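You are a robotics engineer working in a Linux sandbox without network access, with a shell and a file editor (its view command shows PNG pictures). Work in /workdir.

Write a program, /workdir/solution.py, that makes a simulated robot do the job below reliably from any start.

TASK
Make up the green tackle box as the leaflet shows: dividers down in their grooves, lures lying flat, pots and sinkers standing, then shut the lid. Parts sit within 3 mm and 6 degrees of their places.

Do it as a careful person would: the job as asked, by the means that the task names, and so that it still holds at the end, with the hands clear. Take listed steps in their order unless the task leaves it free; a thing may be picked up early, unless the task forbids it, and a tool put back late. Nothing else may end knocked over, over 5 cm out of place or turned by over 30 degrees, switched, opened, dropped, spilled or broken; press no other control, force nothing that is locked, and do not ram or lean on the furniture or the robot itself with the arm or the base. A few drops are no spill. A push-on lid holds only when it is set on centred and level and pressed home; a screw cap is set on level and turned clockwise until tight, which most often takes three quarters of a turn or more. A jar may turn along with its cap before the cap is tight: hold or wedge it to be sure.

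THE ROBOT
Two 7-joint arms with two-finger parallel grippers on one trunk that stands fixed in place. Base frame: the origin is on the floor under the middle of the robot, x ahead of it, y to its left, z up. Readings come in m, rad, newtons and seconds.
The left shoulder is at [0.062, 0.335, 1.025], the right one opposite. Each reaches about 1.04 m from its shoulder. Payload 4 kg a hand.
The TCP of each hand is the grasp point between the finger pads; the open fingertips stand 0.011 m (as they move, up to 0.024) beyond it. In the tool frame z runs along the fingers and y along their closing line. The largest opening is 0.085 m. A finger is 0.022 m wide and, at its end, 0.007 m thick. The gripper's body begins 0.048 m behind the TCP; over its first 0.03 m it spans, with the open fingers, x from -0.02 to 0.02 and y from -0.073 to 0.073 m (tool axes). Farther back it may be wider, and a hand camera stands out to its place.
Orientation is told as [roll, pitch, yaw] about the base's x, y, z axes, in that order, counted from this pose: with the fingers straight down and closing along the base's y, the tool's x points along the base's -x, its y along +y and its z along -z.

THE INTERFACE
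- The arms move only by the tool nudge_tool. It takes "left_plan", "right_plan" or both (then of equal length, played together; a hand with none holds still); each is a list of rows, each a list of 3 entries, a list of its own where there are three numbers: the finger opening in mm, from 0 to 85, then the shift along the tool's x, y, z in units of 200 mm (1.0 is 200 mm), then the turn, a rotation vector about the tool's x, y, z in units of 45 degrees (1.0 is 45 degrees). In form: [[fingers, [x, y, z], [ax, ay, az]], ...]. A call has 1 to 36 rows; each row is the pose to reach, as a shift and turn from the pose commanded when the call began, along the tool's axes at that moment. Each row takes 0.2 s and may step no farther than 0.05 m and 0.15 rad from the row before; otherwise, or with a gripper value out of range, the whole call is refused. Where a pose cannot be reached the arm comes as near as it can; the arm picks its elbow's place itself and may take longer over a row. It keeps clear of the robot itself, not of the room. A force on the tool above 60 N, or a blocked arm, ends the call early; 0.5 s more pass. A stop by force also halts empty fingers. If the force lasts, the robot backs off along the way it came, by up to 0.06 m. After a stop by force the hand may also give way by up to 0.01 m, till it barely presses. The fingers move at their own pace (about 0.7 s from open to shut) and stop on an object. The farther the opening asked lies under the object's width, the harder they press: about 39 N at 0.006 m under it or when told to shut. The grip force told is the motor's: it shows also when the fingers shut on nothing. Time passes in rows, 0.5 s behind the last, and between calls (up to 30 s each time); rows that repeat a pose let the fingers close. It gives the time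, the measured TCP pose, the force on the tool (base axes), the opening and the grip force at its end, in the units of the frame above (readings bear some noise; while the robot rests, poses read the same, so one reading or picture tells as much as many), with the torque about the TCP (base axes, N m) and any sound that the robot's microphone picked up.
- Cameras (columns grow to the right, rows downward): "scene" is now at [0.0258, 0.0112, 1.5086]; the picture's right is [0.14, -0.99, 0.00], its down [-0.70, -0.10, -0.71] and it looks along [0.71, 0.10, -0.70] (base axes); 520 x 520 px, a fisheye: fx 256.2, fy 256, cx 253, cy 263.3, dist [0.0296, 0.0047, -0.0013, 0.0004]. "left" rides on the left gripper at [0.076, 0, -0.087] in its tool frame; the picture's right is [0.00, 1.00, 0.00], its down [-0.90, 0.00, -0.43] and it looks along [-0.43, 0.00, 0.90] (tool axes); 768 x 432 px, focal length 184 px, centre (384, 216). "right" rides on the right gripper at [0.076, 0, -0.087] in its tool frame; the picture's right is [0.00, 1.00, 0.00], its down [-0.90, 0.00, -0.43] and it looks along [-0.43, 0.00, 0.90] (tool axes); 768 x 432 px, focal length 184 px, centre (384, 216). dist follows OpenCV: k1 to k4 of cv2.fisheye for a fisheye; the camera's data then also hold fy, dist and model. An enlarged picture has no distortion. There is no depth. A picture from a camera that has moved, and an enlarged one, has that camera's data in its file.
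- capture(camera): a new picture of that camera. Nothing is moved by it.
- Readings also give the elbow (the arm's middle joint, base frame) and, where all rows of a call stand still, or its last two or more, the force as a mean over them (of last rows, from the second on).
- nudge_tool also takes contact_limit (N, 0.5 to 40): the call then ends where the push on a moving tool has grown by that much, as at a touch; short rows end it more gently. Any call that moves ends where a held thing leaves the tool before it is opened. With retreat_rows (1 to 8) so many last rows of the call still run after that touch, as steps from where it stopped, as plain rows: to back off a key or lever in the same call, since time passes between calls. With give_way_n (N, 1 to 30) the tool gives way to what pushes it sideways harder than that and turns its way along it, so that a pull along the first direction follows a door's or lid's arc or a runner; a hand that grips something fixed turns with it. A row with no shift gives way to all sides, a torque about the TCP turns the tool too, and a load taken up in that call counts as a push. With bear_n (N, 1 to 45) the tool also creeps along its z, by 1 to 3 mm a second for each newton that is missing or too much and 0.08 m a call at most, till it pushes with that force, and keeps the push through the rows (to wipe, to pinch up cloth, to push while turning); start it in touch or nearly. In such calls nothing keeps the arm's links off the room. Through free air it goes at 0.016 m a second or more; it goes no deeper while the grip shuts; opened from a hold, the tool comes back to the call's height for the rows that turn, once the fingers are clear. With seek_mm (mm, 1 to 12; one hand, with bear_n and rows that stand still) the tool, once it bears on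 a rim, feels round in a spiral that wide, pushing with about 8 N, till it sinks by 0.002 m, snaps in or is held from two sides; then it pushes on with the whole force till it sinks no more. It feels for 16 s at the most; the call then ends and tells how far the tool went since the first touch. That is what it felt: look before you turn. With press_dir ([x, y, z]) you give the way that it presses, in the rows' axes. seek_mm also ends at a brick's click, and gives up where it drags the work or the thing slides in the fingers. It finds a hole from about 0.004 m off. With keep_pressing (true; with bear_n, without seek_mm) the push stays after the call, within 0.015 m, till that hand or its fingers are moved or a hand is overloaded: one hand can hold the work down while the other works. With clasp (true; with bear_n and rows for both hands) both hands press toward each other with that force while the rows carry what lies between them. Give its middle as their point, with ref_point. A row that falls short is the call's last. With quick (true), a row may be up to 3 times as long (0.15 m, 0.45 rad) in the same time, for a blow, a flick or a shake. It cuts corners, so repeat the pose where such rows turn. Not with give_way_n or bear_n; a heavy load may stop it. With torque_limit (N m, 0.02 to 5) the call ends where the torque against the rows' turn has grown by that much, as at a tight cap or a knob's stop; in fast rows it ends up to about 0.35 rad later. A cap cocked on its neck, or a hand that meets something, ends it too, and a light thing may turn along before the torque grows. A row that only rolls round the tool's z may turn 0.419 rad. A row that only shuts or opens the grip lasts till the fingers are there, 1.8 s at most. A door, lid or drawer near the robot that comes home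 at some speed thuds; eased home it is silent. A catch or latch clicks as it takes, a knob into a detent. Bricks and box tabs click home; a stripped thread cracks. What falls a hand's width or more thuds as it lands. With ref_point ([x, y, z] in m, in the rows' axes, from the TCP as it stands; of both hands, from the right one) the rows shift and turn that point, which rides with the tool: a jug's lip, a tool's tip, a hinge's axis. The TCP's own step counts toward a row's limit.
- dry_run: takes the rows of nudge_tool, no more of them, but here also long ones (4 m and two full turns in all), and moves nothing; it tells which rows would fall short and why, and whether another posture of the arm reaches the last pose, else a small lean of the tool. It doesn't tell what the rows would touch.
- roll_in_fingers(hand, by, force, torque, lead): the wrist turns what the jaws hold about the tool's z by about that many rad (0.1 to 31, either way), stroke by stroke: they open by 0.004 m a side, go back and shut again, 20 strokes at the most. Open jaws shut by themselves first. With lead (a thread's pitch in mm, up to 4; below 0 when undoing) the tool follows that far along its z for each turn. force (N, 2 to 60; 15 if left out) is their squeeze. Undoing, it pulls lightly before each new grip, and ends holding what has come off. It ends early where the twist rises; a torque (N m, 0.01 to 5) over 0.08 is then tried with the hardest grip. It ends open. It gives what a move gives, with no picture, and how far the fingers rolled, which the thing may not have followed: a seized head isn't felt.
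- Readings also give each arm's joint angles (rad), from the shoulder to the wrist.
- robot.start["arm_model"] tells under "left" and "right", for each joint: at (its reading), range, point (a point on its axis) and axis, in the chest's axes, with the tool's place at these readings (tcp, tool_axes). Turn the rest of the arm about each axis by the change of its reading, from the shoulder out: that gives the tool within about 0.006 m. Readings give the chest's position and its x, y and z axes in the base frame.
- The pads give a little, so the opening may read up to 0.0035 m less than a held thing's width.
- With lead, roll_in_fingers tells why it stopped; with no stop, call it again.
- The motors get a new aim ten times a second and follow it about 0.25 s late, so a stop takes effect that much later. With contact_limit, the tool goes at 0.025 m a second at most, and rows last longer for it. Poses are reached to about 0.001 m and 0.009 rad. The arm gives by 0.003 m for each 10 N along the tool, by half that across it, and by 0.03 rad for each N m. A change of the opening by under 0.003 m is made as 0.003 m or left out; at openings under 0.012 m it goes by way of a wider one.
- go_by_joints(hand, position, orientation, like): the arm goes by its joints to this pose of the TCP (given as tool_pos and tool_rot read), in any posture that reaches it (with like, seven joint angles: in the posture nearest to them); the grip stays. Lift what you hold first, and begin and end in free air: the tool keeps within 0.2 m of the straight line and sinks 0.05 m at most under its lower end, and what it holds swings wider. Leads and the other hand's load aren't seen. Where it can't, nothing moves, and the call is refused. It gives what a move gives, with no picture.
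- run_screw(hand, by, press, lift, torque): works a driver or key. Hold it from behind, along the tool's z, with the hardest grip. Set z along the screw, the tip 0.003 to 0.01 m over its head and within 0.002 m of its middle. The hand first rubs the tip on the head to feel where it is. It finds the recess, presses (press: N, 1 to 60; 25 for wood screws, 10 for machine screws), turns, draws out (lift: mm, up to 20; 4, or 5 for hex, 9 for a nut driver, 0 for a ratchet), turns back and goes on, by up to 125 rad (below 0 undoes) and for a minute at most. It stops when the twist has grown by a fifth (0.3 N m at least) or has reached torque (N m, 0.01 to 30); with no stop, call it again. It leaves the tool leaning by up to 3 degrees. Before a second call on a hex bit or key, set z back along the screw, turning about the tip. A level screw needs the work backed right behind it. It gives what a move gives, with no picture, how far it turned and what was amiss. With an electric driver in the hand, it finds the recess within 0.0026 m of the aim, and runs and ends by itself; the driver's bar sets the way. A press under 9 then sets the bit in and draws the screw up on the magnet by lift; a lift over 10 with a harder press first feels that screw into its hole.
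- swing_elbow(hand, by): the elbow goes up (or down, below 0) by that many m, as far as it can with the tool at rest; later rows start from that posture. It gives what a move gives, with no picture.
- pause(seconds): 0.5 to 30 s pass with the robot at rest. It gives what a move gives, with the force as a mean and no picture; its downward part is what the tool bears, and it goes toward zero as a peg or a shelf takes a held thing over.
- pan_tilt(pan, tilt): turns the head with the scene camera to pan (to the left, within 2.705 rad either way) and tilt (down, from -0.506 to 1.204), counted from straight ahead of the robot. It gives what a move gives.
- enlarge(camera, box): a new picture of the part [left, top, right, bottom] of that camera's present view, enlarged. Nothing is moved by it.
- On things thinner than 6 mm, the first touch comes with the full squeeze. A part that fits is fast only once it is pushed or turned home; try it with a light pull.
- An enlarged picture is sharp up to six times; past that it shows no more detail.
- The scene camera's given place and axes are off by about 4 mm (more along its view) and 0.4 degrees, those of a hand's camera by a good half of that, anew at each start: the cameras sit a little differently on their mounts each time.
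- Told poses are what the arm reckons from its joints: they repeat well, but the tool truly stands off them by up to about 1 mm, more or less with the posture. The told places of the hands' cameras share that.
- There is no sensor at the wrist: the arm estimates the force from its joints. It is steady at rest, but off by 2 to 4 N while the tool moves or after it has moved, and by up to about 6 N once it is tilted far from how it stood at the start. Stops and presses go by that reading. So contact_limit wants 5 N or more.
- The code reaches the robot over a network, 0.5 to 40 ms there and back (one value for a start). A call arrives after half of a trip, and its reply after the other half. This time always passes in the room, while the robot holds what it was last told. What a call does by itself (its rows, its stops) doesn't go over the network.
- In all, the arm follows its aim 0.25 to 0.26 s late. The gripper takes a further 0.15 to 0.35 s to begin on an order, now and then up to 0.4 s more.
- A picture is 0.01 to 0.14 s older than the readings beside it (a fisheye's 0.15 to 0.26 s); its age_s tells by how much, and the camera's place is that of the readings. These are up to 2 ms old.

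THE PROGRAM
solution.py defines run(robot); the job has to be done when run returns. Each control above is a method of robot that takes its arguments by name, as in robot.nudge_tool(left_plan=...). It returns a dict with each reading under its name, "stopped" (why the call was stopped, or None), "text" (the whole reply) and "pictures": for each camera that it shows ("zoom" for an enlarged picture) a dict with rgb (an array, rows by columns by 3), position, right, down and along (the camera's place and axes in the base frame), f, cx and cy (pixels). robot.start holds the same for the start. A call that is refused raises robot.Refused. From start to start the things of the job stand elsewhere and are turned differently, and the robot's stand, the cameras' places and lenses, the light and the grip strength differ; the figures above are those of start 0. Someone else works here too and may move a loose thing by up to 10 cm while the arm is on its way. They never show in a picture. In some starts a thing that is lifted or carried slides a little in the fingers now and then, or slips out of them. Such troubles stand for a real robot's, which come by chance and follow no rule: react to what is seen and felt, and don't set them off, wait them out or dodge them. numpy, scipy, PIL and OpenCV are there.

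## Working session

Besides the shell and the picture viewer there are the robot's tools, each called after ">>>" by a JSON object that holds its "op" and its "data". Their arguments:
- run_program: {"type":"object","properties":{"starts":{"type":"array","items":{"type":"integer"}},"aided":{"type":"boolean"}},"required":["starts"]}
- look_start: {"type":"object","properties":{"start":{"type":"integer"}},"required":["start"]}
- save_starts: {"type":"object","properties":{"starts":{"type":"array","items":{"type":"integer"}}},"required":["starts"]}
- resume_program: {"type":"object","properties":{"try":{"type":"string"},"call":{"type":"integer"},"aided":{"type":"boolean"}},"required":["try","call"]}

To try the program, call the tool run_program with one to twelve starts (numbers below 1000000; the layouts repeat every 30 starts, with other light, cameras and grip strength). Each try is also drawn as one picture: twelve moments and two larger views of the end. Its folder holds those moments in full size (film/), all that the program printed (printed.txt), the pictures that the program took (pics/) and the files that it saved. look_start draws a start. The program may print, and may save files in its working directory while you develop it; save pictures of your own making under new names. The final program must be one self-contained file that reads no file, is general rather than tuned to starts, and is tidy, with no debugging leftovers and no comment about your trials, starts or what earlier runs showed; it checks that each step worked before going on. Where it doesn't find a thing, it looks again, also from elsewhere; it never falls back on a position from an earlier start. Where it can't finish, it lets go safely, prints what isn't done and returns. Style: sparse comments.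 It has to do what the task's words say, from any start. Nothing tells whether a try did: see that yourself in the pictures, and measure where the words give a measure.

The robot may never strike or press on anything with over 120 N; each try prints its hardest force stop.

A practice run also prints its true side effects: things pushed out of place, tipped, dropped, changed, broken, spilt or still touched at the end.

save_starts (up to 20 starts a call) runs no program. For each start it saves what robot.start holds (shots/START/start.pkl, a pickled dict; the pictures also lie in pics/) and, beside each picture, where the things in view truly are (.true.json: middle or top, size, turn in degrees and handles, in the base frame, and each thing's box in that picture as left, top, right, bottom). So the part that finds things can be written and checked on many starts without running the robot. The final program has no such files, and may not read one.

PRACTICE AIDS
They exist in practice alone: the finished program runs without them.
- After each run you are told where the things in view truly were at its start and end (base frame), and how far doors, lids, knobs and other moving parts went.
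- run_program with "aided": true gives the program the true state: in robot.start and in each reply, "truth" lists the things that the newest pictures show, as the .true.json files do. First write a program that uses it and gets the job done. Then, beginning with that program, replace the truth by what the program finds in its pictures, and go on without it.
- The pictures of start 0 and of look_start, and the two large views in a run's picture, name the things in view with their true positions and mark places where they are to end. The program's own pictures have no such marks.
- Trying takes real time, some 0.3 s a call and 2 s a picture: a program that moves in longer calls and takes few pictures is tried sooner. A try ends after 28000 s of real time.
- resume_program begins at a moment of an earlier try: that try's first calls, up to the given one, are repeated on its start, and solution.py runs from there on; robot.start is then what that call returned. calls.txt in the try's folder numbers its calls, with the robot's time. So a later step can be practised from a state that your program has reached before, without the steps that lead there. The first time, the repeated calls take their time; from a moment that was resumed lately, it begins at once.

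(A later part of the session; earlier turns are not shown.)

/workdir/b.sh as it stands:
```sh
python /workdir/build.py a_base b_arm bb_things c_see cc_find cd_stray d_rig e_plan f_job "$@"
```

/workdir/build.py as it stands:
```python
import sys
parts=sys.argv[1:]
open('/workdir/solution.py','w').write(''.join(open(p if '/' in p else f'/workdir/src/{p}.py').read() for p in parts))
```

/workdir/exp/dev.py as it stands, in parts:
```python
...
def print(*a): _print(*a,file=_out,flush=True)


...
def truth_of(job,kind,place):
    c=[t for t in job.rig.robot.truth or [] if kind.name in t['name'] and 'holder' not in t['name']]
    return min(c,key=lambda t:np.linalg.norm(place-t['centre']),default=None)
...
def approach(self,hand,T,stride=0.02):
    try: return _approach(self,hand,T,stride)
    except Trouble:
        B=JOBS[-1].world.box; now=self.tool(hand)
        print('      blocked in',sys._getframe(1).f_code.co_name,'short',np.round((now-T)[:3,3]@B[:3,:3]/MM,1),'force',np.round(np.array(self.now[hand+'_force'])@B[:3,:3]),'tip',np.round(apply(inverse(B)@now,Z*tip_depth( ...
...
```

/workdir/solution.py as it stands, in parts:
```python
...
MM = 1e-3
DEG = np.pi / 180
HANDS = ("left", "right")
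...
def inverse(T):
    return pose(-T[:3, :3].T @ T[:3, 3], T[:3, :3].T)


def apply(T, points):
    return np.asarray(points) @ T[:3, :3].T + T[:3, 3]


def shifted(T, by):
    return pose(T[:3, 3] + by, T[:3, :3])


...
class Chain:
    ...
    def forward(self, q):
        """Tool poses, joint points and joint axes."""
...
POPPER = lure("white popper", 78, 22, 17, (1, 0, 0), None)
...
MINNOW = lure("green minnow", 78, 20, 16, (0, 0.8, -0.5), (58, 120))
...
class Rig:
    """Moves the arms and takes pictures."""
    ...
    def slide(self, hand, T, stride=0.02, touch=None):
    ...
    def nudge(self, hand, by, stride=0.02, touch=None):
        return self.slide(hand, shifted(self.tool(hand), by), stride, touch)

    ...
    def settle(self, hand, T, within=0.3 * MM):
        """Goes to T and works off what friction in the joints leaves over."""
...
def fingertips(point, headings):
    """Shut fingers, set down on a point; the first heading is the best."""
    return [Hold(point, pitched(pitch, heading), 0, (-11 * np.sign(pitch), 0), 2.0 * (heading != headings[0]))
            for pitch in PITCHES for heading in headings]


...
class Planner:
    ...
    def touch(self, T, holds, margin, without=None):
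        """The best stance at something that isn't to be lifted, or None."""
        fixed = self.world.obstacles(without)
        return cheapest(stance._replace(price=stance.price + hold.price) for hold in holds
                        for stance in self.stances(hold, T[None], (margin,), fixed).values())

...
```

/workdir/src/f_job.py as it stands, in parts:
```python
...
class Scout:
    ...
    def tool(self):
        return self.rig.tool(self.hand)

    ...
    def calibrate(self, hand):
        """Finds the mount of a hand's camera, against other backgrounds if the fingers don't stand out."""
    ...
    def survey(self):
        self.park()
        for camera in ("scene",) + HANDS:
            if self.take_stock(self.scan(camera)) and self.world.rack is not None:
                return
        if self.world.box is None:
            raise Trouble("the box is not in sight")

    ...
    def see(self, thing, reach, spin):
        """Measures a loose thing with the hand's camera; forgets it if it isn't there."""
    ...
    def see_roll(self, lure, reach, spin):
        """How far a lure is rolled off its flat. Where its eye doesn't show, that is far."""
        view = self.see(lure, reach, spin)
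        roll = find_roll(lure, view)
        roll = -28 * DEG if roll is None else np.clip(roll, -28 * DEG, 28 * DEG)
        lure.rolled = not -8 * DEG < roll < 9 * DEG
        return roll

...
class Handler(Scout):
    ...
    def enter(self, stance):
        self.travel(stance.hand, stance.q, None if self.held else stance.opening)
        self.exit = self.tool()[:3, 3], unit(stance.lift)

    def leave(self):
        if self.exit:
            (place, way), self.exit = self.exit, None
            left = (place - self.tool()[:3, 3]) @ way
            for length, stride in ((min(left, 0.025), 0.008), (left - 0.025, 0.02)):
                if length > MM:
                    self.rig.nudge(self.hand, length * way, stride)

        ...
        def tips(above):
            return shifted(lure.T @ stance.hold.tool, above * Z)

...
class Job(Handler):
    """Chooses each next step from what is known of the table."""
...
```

>>> {"op": "run_program", "data": {"starts": [307,305,310,300,309,311], "aided": true}}

```text
start 307: the program ran to its end; ended at 483 s after 393 calls; force stops 0; side effects: none; picture: runs/074_start307/film.png
truly, at the start (base frame, m): green tackle box middle [0.619, -0.059, 0.757], turned -106.0 degrees; box divider middle [0.464, 0.26, 0.761], turned -94.0 degrees; box divider middle [0.462, 0.226, 0.761], turned -94.0 degrees; box divider middle [0.459, 0.192, 0.761], turned -94.0 degrees; box divider middle [0.457, 0.158, 0.761], turned -94.0 degrees; box divider middle [0.454, 0.124, 0.761], turned -94.0 degrees; box divider middle [0.452, 0.09, 0.761], turned -94.0 degrees; green minnow lure middle [0.667, 0.185, 0.748], turned 84.0 degrees; white popper lure middle [0.626, 0.4, 0.748], turned 38.0 degrees; orange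 crank lure middle [0.549, 0.193, 0.748], turned 120.0 degrees; yellow shot pot middle [0.702, -0.24, 0.753], turned -62.0 degrees; blue swivel pot middle [0.559, -0.296, 0.753], turned -166.0 degrees; red bead pot middle [0.74, -0.332, 0.753], turned -134.0 degrees; bell sinker middle [0.457, -0.276, 0.753], turned -63.0 degrees; bell sinker middle [0.396, 0.048, 0.753], turned -31.0 degrees; bell sinker middle [0.396, -0.312, 0.753], turned -13.0 degrees
truly, at the end (base frame, m): green tackle box middle [0.619, -0.058, 0.757], turned -105.0 degrees; box divider middle [0.584, -0.073, 0.759], turned -106.0 degrees; box divider middle [0.603, -0.003, 0.759], turned -105.0 degrees; box divider middle [0.616, 0.043, 0.759], turned -106.0 degrees; box divider middle [0.621, -0.158, 0.759], turned 75.0 degrees; box divider middle [0.628, -0.135, 0.759], turned 75.0 degrees; box divider middle [0.654, -0.042, 0.759], turned 75.0 degrees; green minnow lure middle [0.666, 0.003, 0.752], turned 73.0 degrees; white popper lure middle [0.571, -0.119, 0.752], turned 77.0 degrees; orange crank lure middle [0.592, -0.038, 0.752], turned 73.0 degrees; yellow shot pot middle [0.702, -0.24, 0.753], turned -62.0 degrees; blue swivel pot middle [0.559, -0.296, 0.753], turned -166.0 degrees; red bead pot middle [0.74, -0.332, 0.753], turned -134.0 degrees; bell sinker middle [0.457, -0.276, 0.753], turned -63.0 degrees; bell sinker middle [0.396, 0.048, 0.753], turned -31.0 degrees; bell sinker middle [0.396, -0.312, 0.753], turned -13.0 degrees

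start 305: the program ran to its end; ended at 470 s after 426 calls; force stops 0; side effects: none; picture: runs/074_start305/film.png
truly, at the start (base frame, m): green tackle box middle [0.507, 0.006, 0.757], turned -7.0 degrees; box divider middle [0.38, 0.426, 0.761], turned -71.0 degrees; box divider middle [0.391, 0.394, 0.761], turned -71.0 degrees; box divider middle [0.402, 0.362, 0.761], turned -71.0 degrees; box divider middle [0.413, 0.329, 0.761], turned -71.0 degrees; box divider middle [0.424, 0.297, 0.761], turned -71.0 degrees; box divider middle [0.434, 0.265, 0.761], turned -71.0 degrees; green minnow lure middle [0.6, 0.219, 0.748], turned 173.0 degrees; white popper lure middle [0.633, 0.329, 0.748], turned -37.0 degrees; orange crank lure middle [0.544, 0.262, 0.748], turned 2.0 degrees; yellow shot pot middle [0.352, -0.223, 0.753], turned 70.0 degrees; blue swivel pot middle [0.447, -0.24, 0.753], turned -115.0 degrees; red bead pot middle [0.458, -0.158, 0.753], turned -8.0 degrees; bell sinker middle [0.465, -0.112, 0.753], turned 170.0 degrees; bell sinker middle [0.435, -0.322, 0.753], turned -124.0 degrees; bell sinker middle [0.359, -0.15, 0.753], turned 1.0 degrees
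truly, at the end (base frame, m): green tackle box middle [0.504, 0.009, 0.757], turned -7.0 degrees; box divider middle [0.524, -0.024, 0.759], turned 173.0 degrees; box divider middle [0.453, -0.015, 0.759], turned 173.0 degrees; box divider middle [0.405, -0.009, 0.759], turned 173.0 degrees; box divider middle [0.604, 0.027, 0.759], turned 173.0 degrees; box divider middle [0.58, 0.03, 0.759], turned 173.0 degrees; box divider middle [0.485, 0.042, 0.759], turned 173.0 degrees; green minnow lure middle [0.438, 0.047, 0.752], turned 173.0 degrees; white popper lure middle [0.575, -0.03, 0.752], turned -9.0 degrees; orange crank lure middle [0.488, -0.018, 0.752], turned -6.0 degrees; yellow shot pot middle [0.352, -0.223, 0.753], turned 70.0 degrees; blue swivel pot middle [0.447, -0.24, 0.753], turned -115.0 degrees; red bead pot middle [0.458, -0.158, 0.753], turned -8.0 degrees; bell sinker middle [0.465, -0.112, 0.753], turned 170.0 degrees; bell sinker middle [0.435, -0.322, 0.753], turned -124.0 degrees; bell sinker middle [0.359, -0.15, 0.753], turned 1.0 degrees

start 310: the program ran to its end; ended at 574 s after 429 calls; force stops 0; side effects: none; picture: runs/074_start310/film.png
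truly, at the start (base frame, m): green tackle box middle [0.432, 0.087, 0.757], turned -49.0 degrees; box divider middle [0.39, 0.43, 0.761], turned -97.0 degrees; box divider middle [0.386, 0.396, 0.761], turned -97.0 degrees; box divider middle [0.381, 0.363, 0.761], turned -97.0 degrees; box divider middle [0.377, 0.329, 0.761], turned -97.0 degrees; box divider middle [0.372, 0.295, 0.761], turned -97.0 degrees; box divider middle [0.368, 0.261, 0.761], turned -97.0 degrees; green minnow lure middle [0.406, 0.492, 0.748], turned -152.0 degrees; white popper lure middle [0.54, 0.438, 0.748], turned -20.0 degrees; orange crank lure middle [0.52, 0.288, 0.748], turned 1.0 degrees; yellow shot pot middle [0.41, -0.114, 0.753], turned -138.0 degrees; blue swivel pot middle [0.344, -0.365, 0.753], turned -68.0 degrees; red bead pot middle [0.601, -0.18, 0.753], turned -7.0 degrees; bell sinker middle [0.552, -0.117, 0.753], turned 149.0 degrees; bell sinker middle [0.34, -0.255, 0.753], turned 99.0 degrees; bell sinker middle [0.522, -0.238, 0.753], turned -59.0 degrees
truly, at the end (base frame, m): green tackle box middle [0.431, 0.086, 0.757], turned -49.0 degrees; box divider middle [0.437, 0.123, 0.759], turned 131.0 degrees; box divider middle [0.501, 0.05, 0.759], turned 131.0 degrees; box divider middle [0.346, 0.139, 0.759], turned -49.0 degrees; box divider middle [0.516, 0.032, 0.759], turned 131.0 degrees; box divider middle [0.425, 0.048, 0.759], turned 131.0 degrees; box divider middle [0.377, 0.102, 0.759], turned 131.0 degrees; green minnow lure middle [0.406, 0.16, 0.752], turned 131.0 degrees; white popper lure middle [0.456, 0.014, 0.752], turned 127.0 degrees; orange crank lure middle [0.4, 0.075, 0.752], turned -46.0 degrees; yellow shot pot middle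 [0.41, -0.114, 0.753], turned -138.0 degrees; blue swivel pot middle [0.344, -0.365, 0.753], turned -68.0 degrees; red bead pot middle [0.601, -0.18, 0.753], turned -7.0 degrees; bell sinker middle [0.552, -0.117, 0.753], turned 149.0 degrees; bell sinker middle [0.34, -0.255, 0.753], turned 99.0 degrees; bell sinker middle [0.522, -0.238, 0.753], turned -59.0 degrees

start 300: the program ran to its end; ended at 427 s after 340 calls; force stops 0; side effects: none; picture: runs/074_start300/film.png
truly, at the start (base frame, m): green tackle box middle [0.657, 0.117, 0.757], turned -129.0 degrees; box divider middle [0.478, 0.464, 0.761], turned -98.0 degrees; box divider middle [0.473, 0.43, 0.761], turned -98.0 degrees; box divider middle [0.468, 0.397, 0.761], turned -98.0 degrees; box divider middle [0.463, 0.363, 0.761], turned -98.0 degrees; box divider middle [0.459, 0.329, 0.761], turned -98.0 degrees; box divider middle [0.454, 0.296, 0.761], turned -98.0 degrees; green minnow lure middle [0.586, 0.337, 0.748], turned -15.0 degrees; white popper lure middle [0.591, 0.497, 0.748], turned -43.0 degrees; orange crank lure middle [0.677, 0.458, 0.748], turned 148.0 degrees; yellow shot pot middle [0.708, -0.286, 0.753], turned -88.0 degrees; blue swivel pot middle [0.699, -0.2, 0.753], turned 10.0 degrees; red bead pot middle [0.566, -0.145, 0.753], turned -104.0 degrees; bell sinker middle [0.462, 0.075, 0.753], turned 171.0 degrees; bell sinker middle [0.455, -0.043, 0.753], turned 18.0 degrees; bell sinker middle [0.58, -0.071, 0.753], turned 3.0 degrees
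truly, at the end (base frame, m): green tackle box middle [0.659, 0.12, 0.757], turned -129.0 degrees; box divider middle [0.697, 0.12, 0.759], turned 51.0 degrees; box divider middle [0.637, 0.046, 0.759], turned 51.0 degrees; box divider middle [0.621, 0.028, 0.759], turned 51.0 degrees; box divider middle [0.697, 0.214, 0.759], turned -129.0 degrees; box divider middle [0.666, 0.176, 0.759], turned -129.0 degrees; box divider middle [0.621, 0.12, 0.759], turned -129.0 degrees; green minnow lure middle [0.728, 0.158, 0.752], turned -130.0 degrees; white popper lure middle [0.592, 0.085, 0.752], turned 47.0 degrees; orange crank lure middle [0.645, 0.15, 0.752], turned -129.0 degrees; yellow shot pot middle [0.708, -0.286, 0.753], turned -88.0 degrees; blue swivel pot middle [0.699, -0.2, 0.753], turned 10.0 degrees; red bead pot middle [0.566, -0.145, 0.753], turned -104.0 degrees; bell sinker middle [0.462, 0.075, 0.753], turned 171.0 degrees; bell sinker middle [0.455, -0.043, 0.753], turned 18.0 degrees; bell sinker middle [0.58, -0.071, 0.753], turned 3.0 degrees

start 309: the program ran to its end; ended at 604 s after 511 calls; force stops 0; side effects: none; picture: runs/074_start309/film.png
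truly, at the start (base frame, m): green tackle box middle [0.575, 0.03, 0.757], turned -90.0 degrees; box divider middle [0.408, 0.437, 0.761], turned -80.0 degrees; box divider middle [0.414, 0.403, 0.761], turned -80.0 degrees; box divider middle [0.42, 0.37, 0.761], turned -80.0 degrees; box divider middle [0.426, 0.336, 0.761], turned -80.0 degrees; box divider middle [0.432, 0.303, 0.761], turned -80.0 degrees; box divider middle [0.438, 0.269, 0.761], turned -80.0 degrees; green minnow lure middle [0.576, 0.495, 0.748], turned 66.0 degrees; white popper lure middle [0.541, 0.401, 0.748], turned 142.0 degrees; orange crank lure middle [0.635, 0.229, 0.748], turned -82.0 degrees; yellow shot pot middle [0.462, 0.045, 0.753], turned 35.0 degrees; blue swivel pot middle [0.503, -0.162, 0.753], turned 29.0 degrees; red bead pot middle [0.474, -0.301, 0.753], turned -140.0 degrees; bell sinker middle [0.46, -0.022, 0.753], turned 89.0 degrees; bell sinker middle [0.575, -0.155, 0.753], turned 149.0 degrees; bell sinker middle [0.554, -0.334, 0.753], turned 72.0 degrees
truly, at the end (base frame, m): green tackle box middle [0.574, 0.031, 0.757], turned -90.0 degrees; box divider middle [0.546, 0.127, 0.759], turned -90.0 degrees; box divider middle [0.545, 0.007, 0.759], turned -91.0 degrees; box divider middle [0.545, 0.079, 0.759], turned -91.0 degrees; box divider middle [0.603, -0.066, 0.759], turned 89.0 degrees; box divider middle [0.603, -0.042, 0.759], turned 89.0 degrees; box divider middle [0.604, 0.055, 0.759], turned 89.0 degrees; green minnow lure middle [0.604, 0.101, 0.752], turned 89.0 degrees; white popper lure middle [0.544, -0.04, 0.752], turned 89.0 degrees; orange crank lure middle [0.544, 0.044, 0.752], turned 92.0 degrees; yellow shot pot middle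 [0.462, 0.045, 0.753], turned 35.0 degrees; blue swivel pot middle [0.503, -0.162, 0.753], turned 29.0 degrees; red bead pot middle [0.474, -0.301, 0.753], turned -140.0 degrees; bell sinker middle [0.46, -0.022, 0.753], turned 89.0 degrees; bell sinker middle [0.575, -0.155, 0.753], turned 149.0 degrees; bell sinker middle [0.554, -0.334, 0.753], turned 72.0 degrees

start 311: the program ran to its end; ended at 730 s after 539 calls; force stops 0; side effects: none; picture: runs/074_start311/film.png
truly, at the start (base frame, m): green tackle box middle [0.609, 0.071, 0.757], turned 128.0 degrees; box divider middle [0.449, 0.44, 0.761], turned -90.0 degrees; box divider middle [0.449, 0.406, 0.761], turned -90.0 degrees; box divider middle [0.449, 0.372, 0.761], turned -90.0 degrees; box divider middle [0.449, 0.338, 0.761], turned -90.0 degrees; box divider middle [0.45, 0.304, 0.761], turned -90.0 degrees; box divider middle [0.45, 0.27, 0.761], turned -90.0 degrees; green minnow lure middle [0.594, 0.454, 0.748], turned 27.0 degrees; white popper lure middle [0.597, 0.287, 0.748], turned 76.0 degrees; orange crank lure middle [0.68, 0.3, 0.748], turned -78.0 degrees; yellow shot pot middle [0.822, -0.015, 0.753], turned 19.0 degrees; blue swivel pot middle [0.439, -0.21, 0.753], turned -48.0 degrees; red bead pot middle [0.427, -0.116, 0.753], turned 6.0 degrees; bell sinker middle [0.568, -0.141, 0.753], turned 139.0 degrees; bell sinker middle [0.688, -0.118, 0.753], turned -101.0 degrees; bell sinker middle [0.452, -0.274, 0.753], turned -142.0 degrees
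truly, at the end (base frame, m): green tackle box middle [0.609, 0.071, 0.757], turned 128.0 degrees; box divider middle [0.6, 0.033, 0.759], turned -52.0 degrees; box divider middle [0.541, 0.109, 0.759], turned -52.0 degrees; box divider middle [0.662, 0.051, 0.759], turned -52.0 degrees; box divider middle [0.692, 0.014, 0.759], turned 128.0 degrees; box divider middle [0.617, 0.108, 0.759], turned -52.0 degrees; box divider middle [0.526, 0.128, 0.759], turned -52.0 degrees; green minnow lure middle [0.63, -0.002, 0.752], turned 124.0 degrees; white popper lure middle [0.589, 0.145, 0.752], turned 128.0 degrees; orange crank lure middle [0.641, 0.078, 0.752], turned -52.0 degrees; yellow shot pot middle [0.822, -0.015, 0.753], turned 19.0 degrees; blue swivel pot middle [0.439, -0.21, 0.753], turned -48.0 degrees; red bead pot middle [0.427, -0.116, 0.753], turned 6.0 degrees; bell sinker middle [0.568, -0.141, 0.753], turned 139.0 degrees; bell sinker middle [0.688, -0.118, 0.753], turned -101.0 degrees; bell sinker middle [0.452, -0.274, 0.753], turned -142.0 degrees
```

```bash
cd /workdir; for d in runs/074_*; do echo "== $d"; awk '/inject/{f=1} f' $d/log.txt | grep -E "inject|let_go|Looking|blocked|touch|Trace|Error|END|shove|book" | grep -v "\] touch" | cut -c1-130 | head -44; done
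```

```text
== runs/074_start300
   inject -1.6
      let_go 27.5->27.5 0N [-3.  0. -0.] [-13.3 -29.9  30.7]
      book 6 [-1.5 -0.1  0. ] -0.4 q0.60 
   inject -2.2
      let_go 25.5->23.5 0N [-2.  1.  2.] [ 57.5 -29.6  32.3]
      let_go 16.5->21.8 26N [-2.  0.  2.] [ 56.9 -29.   32.2]
      let_go 25.5->25.2 0N [-3. -0. -1.] [ 59.1 -30.   32. ]
      book 7 [-1.8 -4.6  0. ] 1.5 q0.63 LOOSE
   [294 375s] stopped in row 5 (right hand): touch
      book 7 [-1.7 -0.5 -0. ] 3.9 q0.74 
   inject 2.2
      let_go 23.5->23.5 0N [-3. -1. -0.] [-62.   29.3  32. ]
      book 8 [-1.7 -0.6 -0. ] -0.6 q0.71 
END divid 0,-0,z19,t0 | divid -1,0,z19,t0 | divid -1,-1,z19,t0 | divid -1,-0,z19,t0 | divid 0,-0,z19,t0 | divid -0,0,z19,t0 | minn
== runs/074_start305
   inject 1.6
      let_go 27.5->27.6 0N [2. 0. 0.] [-13.1 -29.1  31.9]
      book 6 [-1.5  0.4 -0. ] 0.4 q0.63 
   inject 1.6
      let_go 25.5->23.7 0N [-0.  0.  1.] [ 81.1 -29.8  33.8]
      let_go 16.5->21.6 17N [-0. -1.  0.] [ 81.1 -30.2  34. ]
      let_go 25.5->25.5 0N [ 1. -4.  1.] [ 82.7 -27.6  31.9]
      book 7 [-2.4  4.4 -0. ] -1.4 q0.71 LOOSE
   [312 358s] stopped in row 5 (left hand): touch
      book 7 [-2.1  0.6 -0. ] -1.2 q0.82 LOOSE
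[326 367s] shove white popper@[ 0.571 -0.028  0.751] box[ 70. -29.  12.] left p2.6 w13.259049821931592 o20.25904982193159 lean0
      let_go 20.3->20.7 0N [ 1. -0. -1.] [ 42.4 -29.7  34.4]
      book 7 [-0.1  3.9 -0. ] -0.4 q0.68 LOOSE
   [359 399s] stopped in row 5 (left hand): touch
      book 7 [ 1.6 -0.5 -0. ] -2.3 q0.80 
   inject 2.2
   [400 441s] stopped in row 5 (left hand): touch
      let_go 23.5->22.8 0N [ 2. -0.  0.] [-86.7  29.4  33.1]
      book 8 [-3.8  0.6 -0. ] 1.0 q0.73 LOOSE
[405 444s] shove green minnow@[0.433 0.048 0.751] box[-76.  30.  12.] left p0.7 w19.709174682903985 o23.209174682903985 lean0
      let_go 23.2->22.8 0N [-0.  0. -1.] [-79.7  29.8  32.6]
      book 8 [0.3 0.5 0. ] 0.5 q0.73 
END divid -0,-1,z19,t0 | divid 0,-1,z19,t0 | divid -0,-0,z19,t0 | divid 1,1,z19,t0 | divid 1,1,z19,t0 | divid 1,1,z19,t0 | minno 2
== runs/074_start307
   inject 2.2
      let_go 27.5->24.1 0N [1. 1. 2.] [-15.4 -29.8  32.3]
      let_go 18.5->24.1 16N [0. 0. 1.] [-15.4 -29.9  32.3]
      let_go 27.5->24.1 0N [ 1. -1.  3.] [-13.8 -28.8  32.4]
      let_go 18.5->24.1 16N [-0. -1.  3.] [-13.8 -28.8  32.4]
      let_go 27.5->27.6 0N [ 1. -1. -1.] [-13.3 -29.8  31.1]
      book 6 [-1.2 -0.9 -0. ] 1.8 q0.73 
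   inject 2.2
      let_go 25.5->22.7 0N [-1.  1. -0.] [ 57.9 -29.4  31.1]
      let_go 16.5->22.0 16N [0. 0. 0.] [ 57.8 -29.1  31.1]
      let_go 25.5->22.7 0N [-0.  1. -0.] [ 57.8 -29.2  31.1]
      let_go 16.5->21.6 17N [0. 1. 0.] [ 57.8 -29.1  31.2]
      let_go 25.5->25.6 0N [ 0.  1. -0.] [ 59.2 -29.9  31.3]
      book 7 [-0.9 -0.1 -0. ] -2.3 q0.88 
   inject 2.2
      let_go 23.5->23.7 0N [-1. -0. -0.] [-86.3  29.2  31.7]
      book 8 [-2.2 -0.3  0. ] 1.9 q0.77 LOOSE
[338 413s] shove green minnow@[0.667 0.006 0.752] box[-74.  29.  12.] left p1.3 w19.709174682903985 o23.209174682903985 lean0
      let_go 23.2->22.7 0N [ 1. -0. -0.] [-79.9  29.2  32.4]
      book 8 [ 1.9 -3.5  0. ] 1.3 q0.63 LOOSE
   [369 453s] stopped in row 5 (right hand): touch
      book 8 [ 2.5 -0.2  0. ] 1.4 q0.65 LOOSE
[381 461s] shove green minnow@[0.665 0.001 0.752] box[-70.  29.  12.] left p1.6 w19.709174682903985 o23.209174682903985 lean0
      book 8 [ 0.3  0.1 -0. ] 1.7 q0.77 
END divid -0,-0,z19,t0 | divid -1,-1,z19,t0 | divid -1,-0,z19,t0 | divid -0,-1,z19,t0 | divid -0,-0,z19,t0 | divid -1,-0,z19,t0 | 
== runs/074_start309
   inject 1.6
      let_go 27.5->27.5 0N [ 1. -0.  0.] [-14.  -28.9  32.6]
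      book 6 [-2.5  0.5 -0. ] 2.6 q0.73 LOOSE
[260 309s] shove orange crank@[0.546 0.044 0.752] box[-15. -29.  12.] right p2.3 w16.139339170139426 o19.639339170139426 lean0
      let_go 19.6->20.0 0N [ 0. -0.  0.] [  9.1 -29.3  33.4]
      book 6 [-0.6 -0.4 -0. ] -2.0 q0.70 
   inject 1.6
      let_go 25.5->25.5 0N [ 0.  0. -1.] [ 58.  -30.   31.4]
      book 7 [-0.5 -3.8  0. ] 2.6 q0.76 LOOSE
   [338 391s] stopped in row 5 (right hand): touch
   [349 400s] stopped in row 5 (right hand): touch
   [370 416s] stopped in row 5 (right hand): touch
   [380 424s] stopped in row 5 (right hand): touch
      book 7 [-1.2 -4.   0. ] 4.2 q0.54 LOOSE
      book 7 [-1.2 -4.   0. ] 4.2 q0.54 LOOSE
   [401 450s] stopped in row 9 (right hand): touch
 like0.81 like0.74 like0.70 like0.77 likenan likenan likenan likenan      book 0 [-0.4 -0.2 -0.8] -0.4 q0.90 
      book 1 [ 0.7 -0.2 -0.7] -0.4 q0.89 
      book 2 [ 1.   0.  -0.9] -0.2 q0.92 
      book 3 [-1.2 -0.1 -0.9] 0.2 q0.90 
      book 4 [-0.7 -0.1 -0.6] -0.2 q0.91 
      book 5 [ 0.2  0.  -0.7] -0.1 q0.90 
      book 6 [-0.6 -0.4 -0. ] -2.0 q0.88 
      book 7 [ 0.4 -0.3  0. ] 6.9 q0.61 LOOSE
      book 7 [-1.5 -0.2  0. ] 5.1 q0.73 LOOSE
[435 525s] shove white popper@[ 0.544 -0.039  0.753] box[ 71. -30.  12.] right p1.3 w21.761699587896846 o25.261699587896846 lean0
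      let_go 25.3->24.9 0N [0. 0. 0.] [ 59.4 -29.8  34. ]
      book 7 [-0.9 -2.5  0. ] 1.5 q0.58 LOOSE
   [463 551s] stopped in row 5 (right hand): touch
      book 7 [-0.9 -0.4  0. ] 0.5 q0.53 
   inject -2.2
      let_go 23.5->22.9 0N [ 0. -1. -0.] [-77.3  29.6  31.8]
      book 8 [ 1.4  0.1 -0. ] 1.0 q0.79 
END divid 0,1,z19,t0 | divid 0,1,z19,t0 | divid 0,0,z19,t0 | divid 1,0,z19,t0 | divid 1,0,z19,t0 | divid -0,0,z19,t0 | minno 2,-0,
== runs/074_start310
   inject 2.2
      let_go 27.5->24.0 0N [-0. -0.  2.] [ -9.8 -29.5  33. ]
      let_go 18.5->24.0 18N [0. 0. 2.] [ -9.8 -29.6  33. ]
      let_go 27.5->24.0 0N [ 1. -3.  3.] [ -9.8 -29.6  32.9]
      let_go 18.5->24.0 18N [ 1. -1.  2.] [ -9.8 -29.6  32.9]
      let_go 27.5->24.0 0N [ 1. -2. -1.] [ -8.5 -29.9  32.9]
      let_go 18.5->24.0 18N [ 2. -1. -1.] [ -8.4 -29.8  32.9]
      let_go 27.5->27.6 0N [ 0.  0. -0.] [-11.2 -29.6  33. ]
      book 6 [ 0.4 -1.1  0. ] 3.4 q0.66 
   inject 2.2
      let_go 25.5->23.2 0N [-1. -0.  1.] [ 57.5 -29.1  32.8]
      let_go 16.5->21.6 18N [1. 1. 2.] [ 57.5 -28.7  33. ]
      let_go 25.5->23.2 0N [2. 2. 3.] [ 58.  -29.8  32.8]
      let_go 16.5->21.6 18N [-0.  1.  1.] [ 58.3 -30.7  32.9]
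      let_go 25.5->25.6 0N [0. 0. 1.] [ 59.4 -30.4  31.9]
      book 7 [-0.1 -2.5  0. ] 3.1 q0.75 LOOSE
   [375 522s] stopped in row 5 (right hand): touch
      book 7 [-1.2  1.2 -0. ] 3.8 q0.71 
   inject 1.6
   [422 566s] stopped in row 5 (left hand): touch
      let_go 23.5->23.6 0N [1. 1. 1.] [-84.9  29.3  32.5]
      book 8 [-1.8  0.2 -0. ] 0.3 q0.78 
END divid -0,-1,z19,t0 | divid 1,-0,z19,t0 | divid 0,-0,z19,t0 | divid 0,-0,z19,t0 | divid 1,0,z19,t0 | divid 1,-1,z19,t0 | minno 
== runs/074_start311
   inject -1.6
      let_go 27.5->27.6 0N [ 0. -2.  1.] [-13.4 -29.8  31.6]
      book 6 [-1.2  0.   0. ] -0.5 q0.66 
Looking again: the fingers didn't get the hold they were after
   inject -1.6
      let_go 25.5->25.6 0N [ 0. -1.  1.] [ 82.5 -29.6  33.2]
      book 7 [-1.  -0.4  0. ] -0.3 q0.86 
   inject 1.6
Looking again: stopped (left hand): the held thing left the tool; the commanded pose is now the measured one
Looking again: the fingers didn't get the hold they were after
      let_go 29.0->29.1 0N [ 2. -1.  1.] [ 193.1 -116.7   43.3]
   [453 652s] stopped in row 5 (left hand): touch
      let_go 23.5->24.0 0N [-0.  0.  1.] [-59.6  30.   32.2]
      book 8 [ 2.   0.5 -0. ] 0.1 q0.68 LOOSE
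   [467 670s] stopped in row 5 (right hand): touch
   [479 679s] stopped in row 5 (right hand): touch
   [489 688s] stopped in row 5 (right hand): touch
   [499 696s] stopped in row 5 (right hand): touch
   [511 707s] stopped in row 5 (right hand): touch
   [523 717s] stopped in row 5 (right hand): touch
      book 8 [ 1.3 -1.8 -0. ] -3.9 q0.72 
END divid -0,1,z19,t0 | divid -0,1,z19,t0 | divid -0,0,z19,t0 | divid -0,-1,z19,t0 | divid 0,0,z19,t0 | divid 0,1,z19,t0 | minno 2
```

```bash
cd /workdir && grep -h END runs/074_*/log.txt | cut -c130-260; awk '/^\[3[12][0-9] .*flatten/{f=1} f' runs/074_start309/log.txt | grep -v divider | cut -c1-120 | head -70 | tr '\n' ';' | sed 's/  */ /g'; echo; echo; tail -75 runs/074_start311/log.txt | cut -c1-120 | tr '\n' ';' | sed 's/  */ /g'; grep -n "def find_roll" -A32 src/cc_find.py
```

```text
no -1,0,z12,t3,y-1 | poppe -3,-0,z12,t3,y-4 | crank -2,-0,z12,t3,y0 | shot 284,265,z13,t0 | swive 175,203,z13,t0 | bead 336,125,z13
2,0,z12,t3,y0 | poppe 3,-1,z12,t3,y-2 | crank -1,1,z12,t3,y1 | shot -123,-278,z13,t0 | swive -74,-284,z13,t0 | bead 47,-142,z13,t0 
 minno 1,-0,z12,t3,y-2 | poppe -0,-1,z12,t3,y2 | crank -0,-2,z12,t3,y-2 | shot 153,99,z13,t0 | swive 197,-24,z13,t0 | bead 304,219,
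,z12,t3,y-1 | poppe -1,0,z12,t3,y-1 | crank -1,-1,z12,t3,y2 | shot -13,-142,z13,t0 | swive 146,-99,z13,t0 | bead 405,-68,z13,t0 | s
 -0,-0,z12,t3,y0 | poppe -1,1,z12,t3,y-4 | crank 0,-1,z12,t3,y3 | shot 138,-176,z13,t0 | swive 237,-390,z13,t0 | bead 384,-16,z13,t
2,-1,z12,t3,y-4 | poppe -1,-0,z12,t3,y0 | crank -2,-0,z12,t3,y0 | shot -199,-144,z13,t0 | swive -164,278,z13,t0 | bead 37,288,z13,t
[316 368s] flatten white popper@[ 0.541 -0.041 0.752] box[ 71. -33. 12.]; see q0.54 [ 0.2 -0.8] t25; see q0.56 [ 0.2 -1.5] t25; roll -28.0; see q0.62 [ 1.7 -0.1] t13; roll 10.4; see q0.65 [ 0.2 -0.6] t1; roll -0.8; see q0.57 [0.9 0.7] t25; roll -27.1; [338 391s] stopped in row 5 (right hand): touch; see q0.62 [ 0.6 -0.4] t11; roll -13.3; see q0.60 [ 0.8 -0.2] t10; roll -12.8; see q0.53 [0.8 0.9] t25; roll -26.7; [349 400s] stopped in row 5 (right hand): touch; see q0.56 [ 0.3 -0.4] t4; roll 0.8; see q0.55 [ 1. -0.3] t2; roll -1.5; see q0.56 [ 0.2 -0.2] t11; roll -13.4; see q0.77 [ 0.5 -0.2] t5; roll 2.7; see q0.80 [ 0. -0.5] t2; roll 0.2; see q0.60 [1. 0.6] t25; roll -26.7; [370 416s] stopped in row 5 (right hand): touch; see q0.59 [ 1.2 -0. ] t16; roll -17.5; see q0.60 [ 0.6 -0.3] t12; roll -14.5; see q0.59 [ 0.3 -1.5] t25; roll -28.0; [380 424s] stopped in row 5 (right hand): touch; see q0.45 [-1.2 -2.2] t25; roll -17.6; see q0.52 [-0.7 -2.1] t24; roll -15.9; see q0.56 [-0.3 -2.6] t16; roll -24.9; see q0.63 [-0.1 -1.4] t25; roll -28.0; see q0.54 [-0.3 0.8] t25; book 7 [-1.2 -4. 0. ] 4.2 q0.54 LOOSE;[394 434s] clear white popper@[ 0.54 -0.039 0.752] box[ 71. -33. 12.]; book 7 [-1.2 -4. 0. ] 4.2 q0.54 LOOSE;[394 434s] coax white popper@[ 0.54 -0.039 0.752] box[ 71. -33. 12.] right p0.1 w0 o0 lean0 [ 0.008 -0.002 0. ] ; see q0.67 [ 0.5 -0.1] t25; [401 450s] stopped in row 9 (right hand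): touch;[406 456s] inspect; locate white popper [ 71. -30. 12.] t0 q0.79 err [ 0. 0. -0.] t3 2.6s; locate white popper [ 72. -30. 12.] t0 q0.61 err [ 0. -2. -0.] t3 3.0s; like0.81 like0.74 like0.70 like0.77 likenan likenan likenan likenan book 0 [-0.4 -0.2 -0.8] -0.4 q0.90 ; book 1 [ 0.7 -0.2 -0.7] -0.4 q0.89 ; book 2 [ 1. 0. -0.9] -0.2 q0.92 ; book 3 [-1.2 -0.1 -0.9] 0.2 q0.90 ; book 4 [-0.7 -0.1 -0.6] -0.2 q0.91 ; book 5 [ 0.2 0. -0.7] -0.1 q0.90 ; book 6 [-0.6 -0.4 -0. ] -2.0 q0.88 ; book 7 [ 0.4 -0.3 0. ] 6.9 q0.61 LOOSE;[427 510s] clear white popper@[ 0.544 -0.042 0.752] box[ 72. -30. 12.];[427 510s] flatten white popper@[ 0.544 -0.042 0.752] box[ 72. -30. 12.]; see q0.63 [-0. 0.8] t3; see q0.73 [0.2 0.4] t3; roll 1.3; book 7 [-1.5 -0.2 0. ] 5.1 q0.73 LOOSE;

 like0.14 like0.16 like0.15 like0.17 like0.16 like0.14 like0.15 like0.12 like0.15 like0.15 like0.18 like0.12[380 510s] t;[380 510s] flatten green minnow@[0.605 0.302 0.748]; see q0.82 [-0.3 1.3] t171; see q0.76 [-0.2 1. ] t171; roll 2.8;[387 528s] turn_over green minnow@[0.605 0.302 0.748];[387 528s] take green minnow@[0.605 0.302 0.748] left p3.0 w20 o37 lean61; see q0.78 [-1.2 1.4] t171; see q0.75 [-0.9 1.1] t171;[400 551s] put left p1.8 w20 o29 lean54; let_go 29.0->29.1 0N [ 2. -1. 1.] [ 193.1 -116.7 43.3];[413 580s] confirm green minnow@[0.596 0.314 0.777] tilt114; locate green minnow [ 201. -126. 9.] t0 q0.67 err [ 0. -0. 1.] t25 1.0s; like0.70 like0.55 like0.58 like0.64 like0.81 like0.65 like0.59 like0.70 like0.75 like0.62 like0.52 like0.66[423 603s] t; see q0.62 [ 0.1 -0.5] t25; see q0.62 [-0.1 -0.3] t25;[438 633s] put left p1.6 w20 o23.5 lean0; [453 652s] stopped in row 5 (left hand): touch; let_go 23.5->24.0 0N [-0. 0. 1.] [-59.6 30. 32.2]; see q0.68 [-0.1 0.8] t25; roll -28.0; book 8 [ 2. 0.5 -0. ] 0.1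 q0.68 LOOSE;[458 656s] flatten green minnow@[ 0.629 -0.002 0.751] box[-70. 30. 12.]; see q0.69 [ 0.8 -0.5] t25; see q0.54 [0.2 0.9] t25; roll -27.8; [467 670s] stopped in row 5 (right hand): touch; see q0.69 [ 1.3 -0.3] t4; roll -6.1; see q0.68 [0.5 0. ] t8; roll -11.3; see q0.66 [ 0.5 -0.8] t8; roll -11.5; see q0.55 [1.2 0.2] t25; roll -27.3; [479 679s] stopped in row 5 (right hand): touch; see q0.71 [ 0.7 -0.5] t5; roll -7.6; see q0.69 [ 0.2 -0.1] t7; roll -9.8; see q0.55 [1.1 0.6] t25; roll -27.5; [489 688s] stopped in row 5 (right hand): touch; see q0.66 [0.9 0. ] t5; roll -7.7; see q0.71 [ 0.8 -0.5] t3; roll -0.7; see q0.51 [0.7 1. ] t25; roll -27.2; [499 696s] stopped in row 5 (right hand): touch; see q0.68 [ 0.8 -0. ] t3; roll -0.7; see q0.48 [0.8 1. ] t25; roll -27.5; [511 707s] stopped in row 5 (right hand): touch; see q0.67 [ 0.4 -0.6] t9; roll -11.7; see q0.68 [ 0. -0.6] t8; roll -11.2; see q0.58 [-0.3 0.5] t25; roll -27.0; [523 717s] stopped in row 5 (right hand): touch; see q0.68 [ 1.3 -0.6] t3; roll -3.0; see q0.71 [ 1.3 -0.6] t2; roll -3.9; see q0.68 [ 0.9 -0.6] t4; roll 0.5; see q0.72 [ 1.7 -0.4] t3; roll 0.8; see q0.72 [ 1.5 -0.4] t3; book 8 [ 1.3 -1.8 -0. ] -3.9 q0.72 ;Stopped: done. Not done: yellow shot pot, blue swivel pot, red bead pot, sinker, sinker, sinker, shutting the lid.;[537 726s] withdraw;END divid -0,1,z19,t0 | divid -0,1,z19,t0 | divid -0,0,z19,t0 | divid -0,-1,z19,t0 | divid 0,0,z19,t0 | divid 0,1,z19,t0;206:def find_roll(lure, view):
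207-    """How far a lure is rolled about its length, told by its eye; None if the eye doesn't show."""
208-    kind, rolls = lure.kind, np.arange(-70, 70, 0.5) * DEG
209-    eye = lathe([(0.5, 0), (2.05, 0)]) + [0.355 * np.ptp(kind.cloud[:, 0]), 0.7 * MM, 0.54 * kind.height]
210-    eyes = eye + np.outer(np.arange(-4.5, 4.6, 0.25), X)[:, None] * MM
211-    pixels = view.project(apply(lure.T, eyes @ turn(-np.outer(rolls, X))[:, None] + kind.middle))
212-    colours = view.sample(pixels.reshape(-1, len(eye), 2)) @ np.float32([0.6, 0.6, -0.2])
213-    pupil, ring = colours[:, :36], colours[:, 36:]
214-    score = (ring.mean(1) - ring.std(1) - pupil.mean(1) - pupil.std(1)).reshape(len(rolls), -1).max(1)
215-    weight = np.maximum(score - 0.75 * score.max(), 0) * (np.abs(rolls - rolls[score.argmax()]) < 8 * DEG)
216-    return np.average(rolls, weights=weight) if score.max() > 0.2 else None
217-
218-
219-def shows_eye(lure, view):
220-    roll = find_roll(lure, view)
221-    return roll is not None and abs(roll) < 50 * DEG
222-
223-
224-def speckles(lure, view, screens):
225-    """The fine pattern on a lure's upper side, laid out flat; zero where it is hidden or glares."""
226-    along, angle = np.meshgrid(np.linspace(-0.3, 0.22, 120), np.linspace(-1, 1, 80))
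227-    radius = np.interp(along, *LURE_PROFILE.T[::-1]) / 2
228-    points = np.dstack([along, radius * np.sin(angle), radius * np.cos(angle)]) * np.ptp(lure.kind.cloud, axis=0)
229-    points = apply(lure.T, points + lure.kind.middle)
230-    light = view.sample(view.project(points)).mean(2)
231-    fine = np.clip(cv2.GaussianBlur(light, (0, 0), 0.8) - cv2.GaussianBlur(light, (0, 0), 3), -0.03, 0.03)
232-    blocked = hidden(view.eye, points.reshape(-1, 3), np.vstack([view.blockers, screens])).reshape(light.shape)
233-    edges = cv2.GaussianBlur(fine, (0, 0), 2.5) > 0.016
234-    return fine * ~ndimage.binary_dilation(blocked | edges | (light > np.log(261)), iterations=4)
235-
236-
237-def likeness(known, pattern):
238-    """How well two patterns match; NaN if either shows too little."""
```

```bash
cd /workdir && awk '{k=substr($4,1,1); if($4=="go_by_joints")k="G"; printf "%s", k; if(NR%100==0) printf " %s\n",$2}' runs/069_start309/calls.txt
```

```text
GGneneGGGneneGpceeeeeeGnGeenennnnnnnnnnnnnGGGGGGenennnnnnnnneenGeenennnnnGGGGGGGenennnnnnnnneenGeene 139.2
nnnnnnnnGGGGGGGGenennnnnnnnneenGGeenennnnnGGGGGGenennnnneenGeenennnnnnnnGGGGGGenennnnnnnnneenGeenenn 244.6
nnnnnnnnnnnnGGGGGGGenennnnnnnnneenGGenennnnnGGGGenennnnnnnnneenGenennnnnnnnnnGGGGGGGenennnnneenGenen 352.6
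nnnnnnnnnGGGGGGenennnnnnnnneeGnGenennnnnnnGGGGenennnnnnnnneenGenennnnnnnGGGGenennnnnnnnneenGenennnnn 461.4
nGGGGGGGGenennnnnnnnneenGGenennnnnGGGGenennnnnnnneenGGenennnnnnnGGGGGenennnnnnnnneenGGenennnnnGGGGGG 599.0
GGenennnnnneeGnGeGeGeGeGnGeenennnnnnenenennenneeGnGeneennnnnnnnnnneeGGeenennnnenenennennnnnnenennenn 722.5
nnenenennennnnnnenenennennnnnnnnenennennnnnenenennenneeGnGeneennnnnnnnnnneeGGeenennnnnenennennnnnnnn 810.3
enennennnnenenennennnnnnnnenennennnnnenenennennnnnenenennenneeGnGeGeGeGeGGeenennGeenennGeenennnnnene 912.1
nnennnnenenennennnnenennennnnnenenennennnnenenennennnnnnnenenennenneeGGeGeGeGeGGeenennGeenennGeenenn 1014.5
nnnnnnenennennnnnnnenenennennnnnnnnenenennennnnenennenneeGnGeneenneenGeneennnnnnnnnnnnneeGGeenennnne 1106.2
nennennnnenennennnnenenennennnnenenennennnnnnnnenennennnnnenenennenneeGnGeneennnnnnneeGGeenennnnenen 1194.4
ennennnnnenennennnnenenennennnnnnnnenenennennnnenenennennnnnnnenenennenneeGnGeGeGeGeGGeenennGeenennG 1296.5
eenennnnenenennennnnenennennnnnenenennennnnnnnenenennennnnnnenenennennnnnenenennenneeGGeGeGeGeGGeene 1391.7
nnGeenennGeenennnnenennenneeGnGeeGeenennnnnnnnnnGGGGnnnnnnnnnenGeGeGeGenGenennnnenennennenGenennnnnn 1522.9
nnnnnnGGGGenennnnnnnnneenGeGeGeGeGGeenennGeenennGnGeenennnGGennnnnneGGnnnnnnnnnnnnnnnnnnnnG
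```

```bash
cd /workdir && cp src/f_job.py /tmp/f_job_074.py && sh b.sh && cp solution.py good_074.py && cat > exp/x.py <<'E'


_follow=Rig.follow
def follow(self,hand,poses,touch=None):
    before=self.tool(hand); cmd=self.__dict__.setdefault('cmd',{}).get(hand,before)
    r=_follow(self,hand,poses,touch)
    self.cmd[hand]=self.tool(hand) if r else cmd@inverse(before)@poses[-1]
    return r
Rig.follow=follow
_swing=Rig.swing
def swing(self,hand,q,halvings=3):
    _swing(self,hand,q,halvings); self.__dict__.setdefault('cmd',{})[hand]=self.chains[hand].forward(q)[0][0]*0+self.tool(hand)
Rig.swing=swing
def main(robot):
    job=Job(robot); rig=job.rig; w=job.world
    for h in HANDS: job.calibrate(h)
    job.survey(); n=0
    for lure in [t for t in w.loose if t.kind in (POPPER,MINNOW)]:
      try:
        height=lure.kind.height
        stance=job.planner.touch(lure.T,fingertips((10,0,height/MM),(180,150,210)),0,lure)
        if stance is None: continue
        hand=stance.hand; tips=lambda a: shifted(lure.T@stance.hold.tool,a*Z)
        job.enter(stance); job.see(lure,22*MM,15*DEG)
        tilt=lambda: truth_of(job,lure.kind,lure.place)['tilt']
        rig.approach(hand,tips(14*MM)); roll=job.see_roll(lure,5*MM,4*DEG)
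        for cycle in range(16):
            if not lure.rolled:
                rig.slide(hand,tips(-4*MM),0.003,touch=5); rig.nudge(hand,-4*MM*lure.T[:3,1]*-1*-1,2*MM); rig.nudge(hand,4*MM*Z,MM)
                rig.approach(hand,tips(14*MM)); roll=job.see_roll(lure,8*MM,6*DEG); rig.approach(hand,tips(14*MM))
                if not lure.rolled: print('X no knock'); continue
            v='ABCD'[n%4]; n+=1; r0=roll
            rig.settle(hand,tips(8*MM),0.6*MM); f0=np.array(rig.now[hand+'_force'])
            t=rig.slide(hand,tips(-5*MM),0.003,touch=5); rig.nudge(hand,-0.8*MM*Z); gone=0; Yl=lure.T[:3,1].copy()
            z=(job.tool()-tips(0))[2,3]; f=rig.now[hand+'_force'][2]-f0[2]
            for k in range(3 if v in 'AB' else 5):
                way=np.clip(gone+(roll+DEG*(v in 'AB'))*height,-9*MM,9*MM)-gone
                rig.nudge(hand,way*Yl,2*MM); lure.T,gone=shifted(lure.T,way/2*Yl),gone+way
                roll=job.see_roll(lure,5*MM,4*DEG)
                if abs(roll+DEG*(v in 'AB'))<1.2*DEG or abs(gone)>8.9*MM: break
            wind=(rig.cmd[hand]-job.tool())[:3,3]; p0=job.tool(); t0=tilt(); r1=roll
            if v in 'AC': rig.nudge(hand,4*MM*Z,MM)
            if v=='B': rig.follow(hand,[shifted(p0,-(wind@Yl)*Yl+Z*MM*k) for k in (0.5,1.5,2.5,3.5,4.5)])
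            if v=='D': rig.nudge(hand,14*MM*Z,0.02)
            d=(apply(job.tool(),Z*.024)-apply(p0,Z*.024))
            rig.approach(hand,tips(14*MM)); roll=job.see_roll(lure,5*MM,4*DEG)
            print(f'S {v} {lure.kind.name[:1]} r0 {r0/DEG:.1f} touch {int(t)} z {z/MM:.1f} f {f:.1f} k {k} r1 {r1/DEG:.1f} t1 {t0} wind {wind@Yl/MM:.2f} {wind[2]/MM:.2f} drift {d@Yl/MM:.2f} {d[2]/MM:.2f} out {tilt()} {roll/DEG:.1f} gone {gone/MM:.1f}')
        job.leave()
      except Trouble as e: print('trouble',e); job.leave()
E
sh b.sh exp/dev.py exp/x.py
```

```text
(no output)
```

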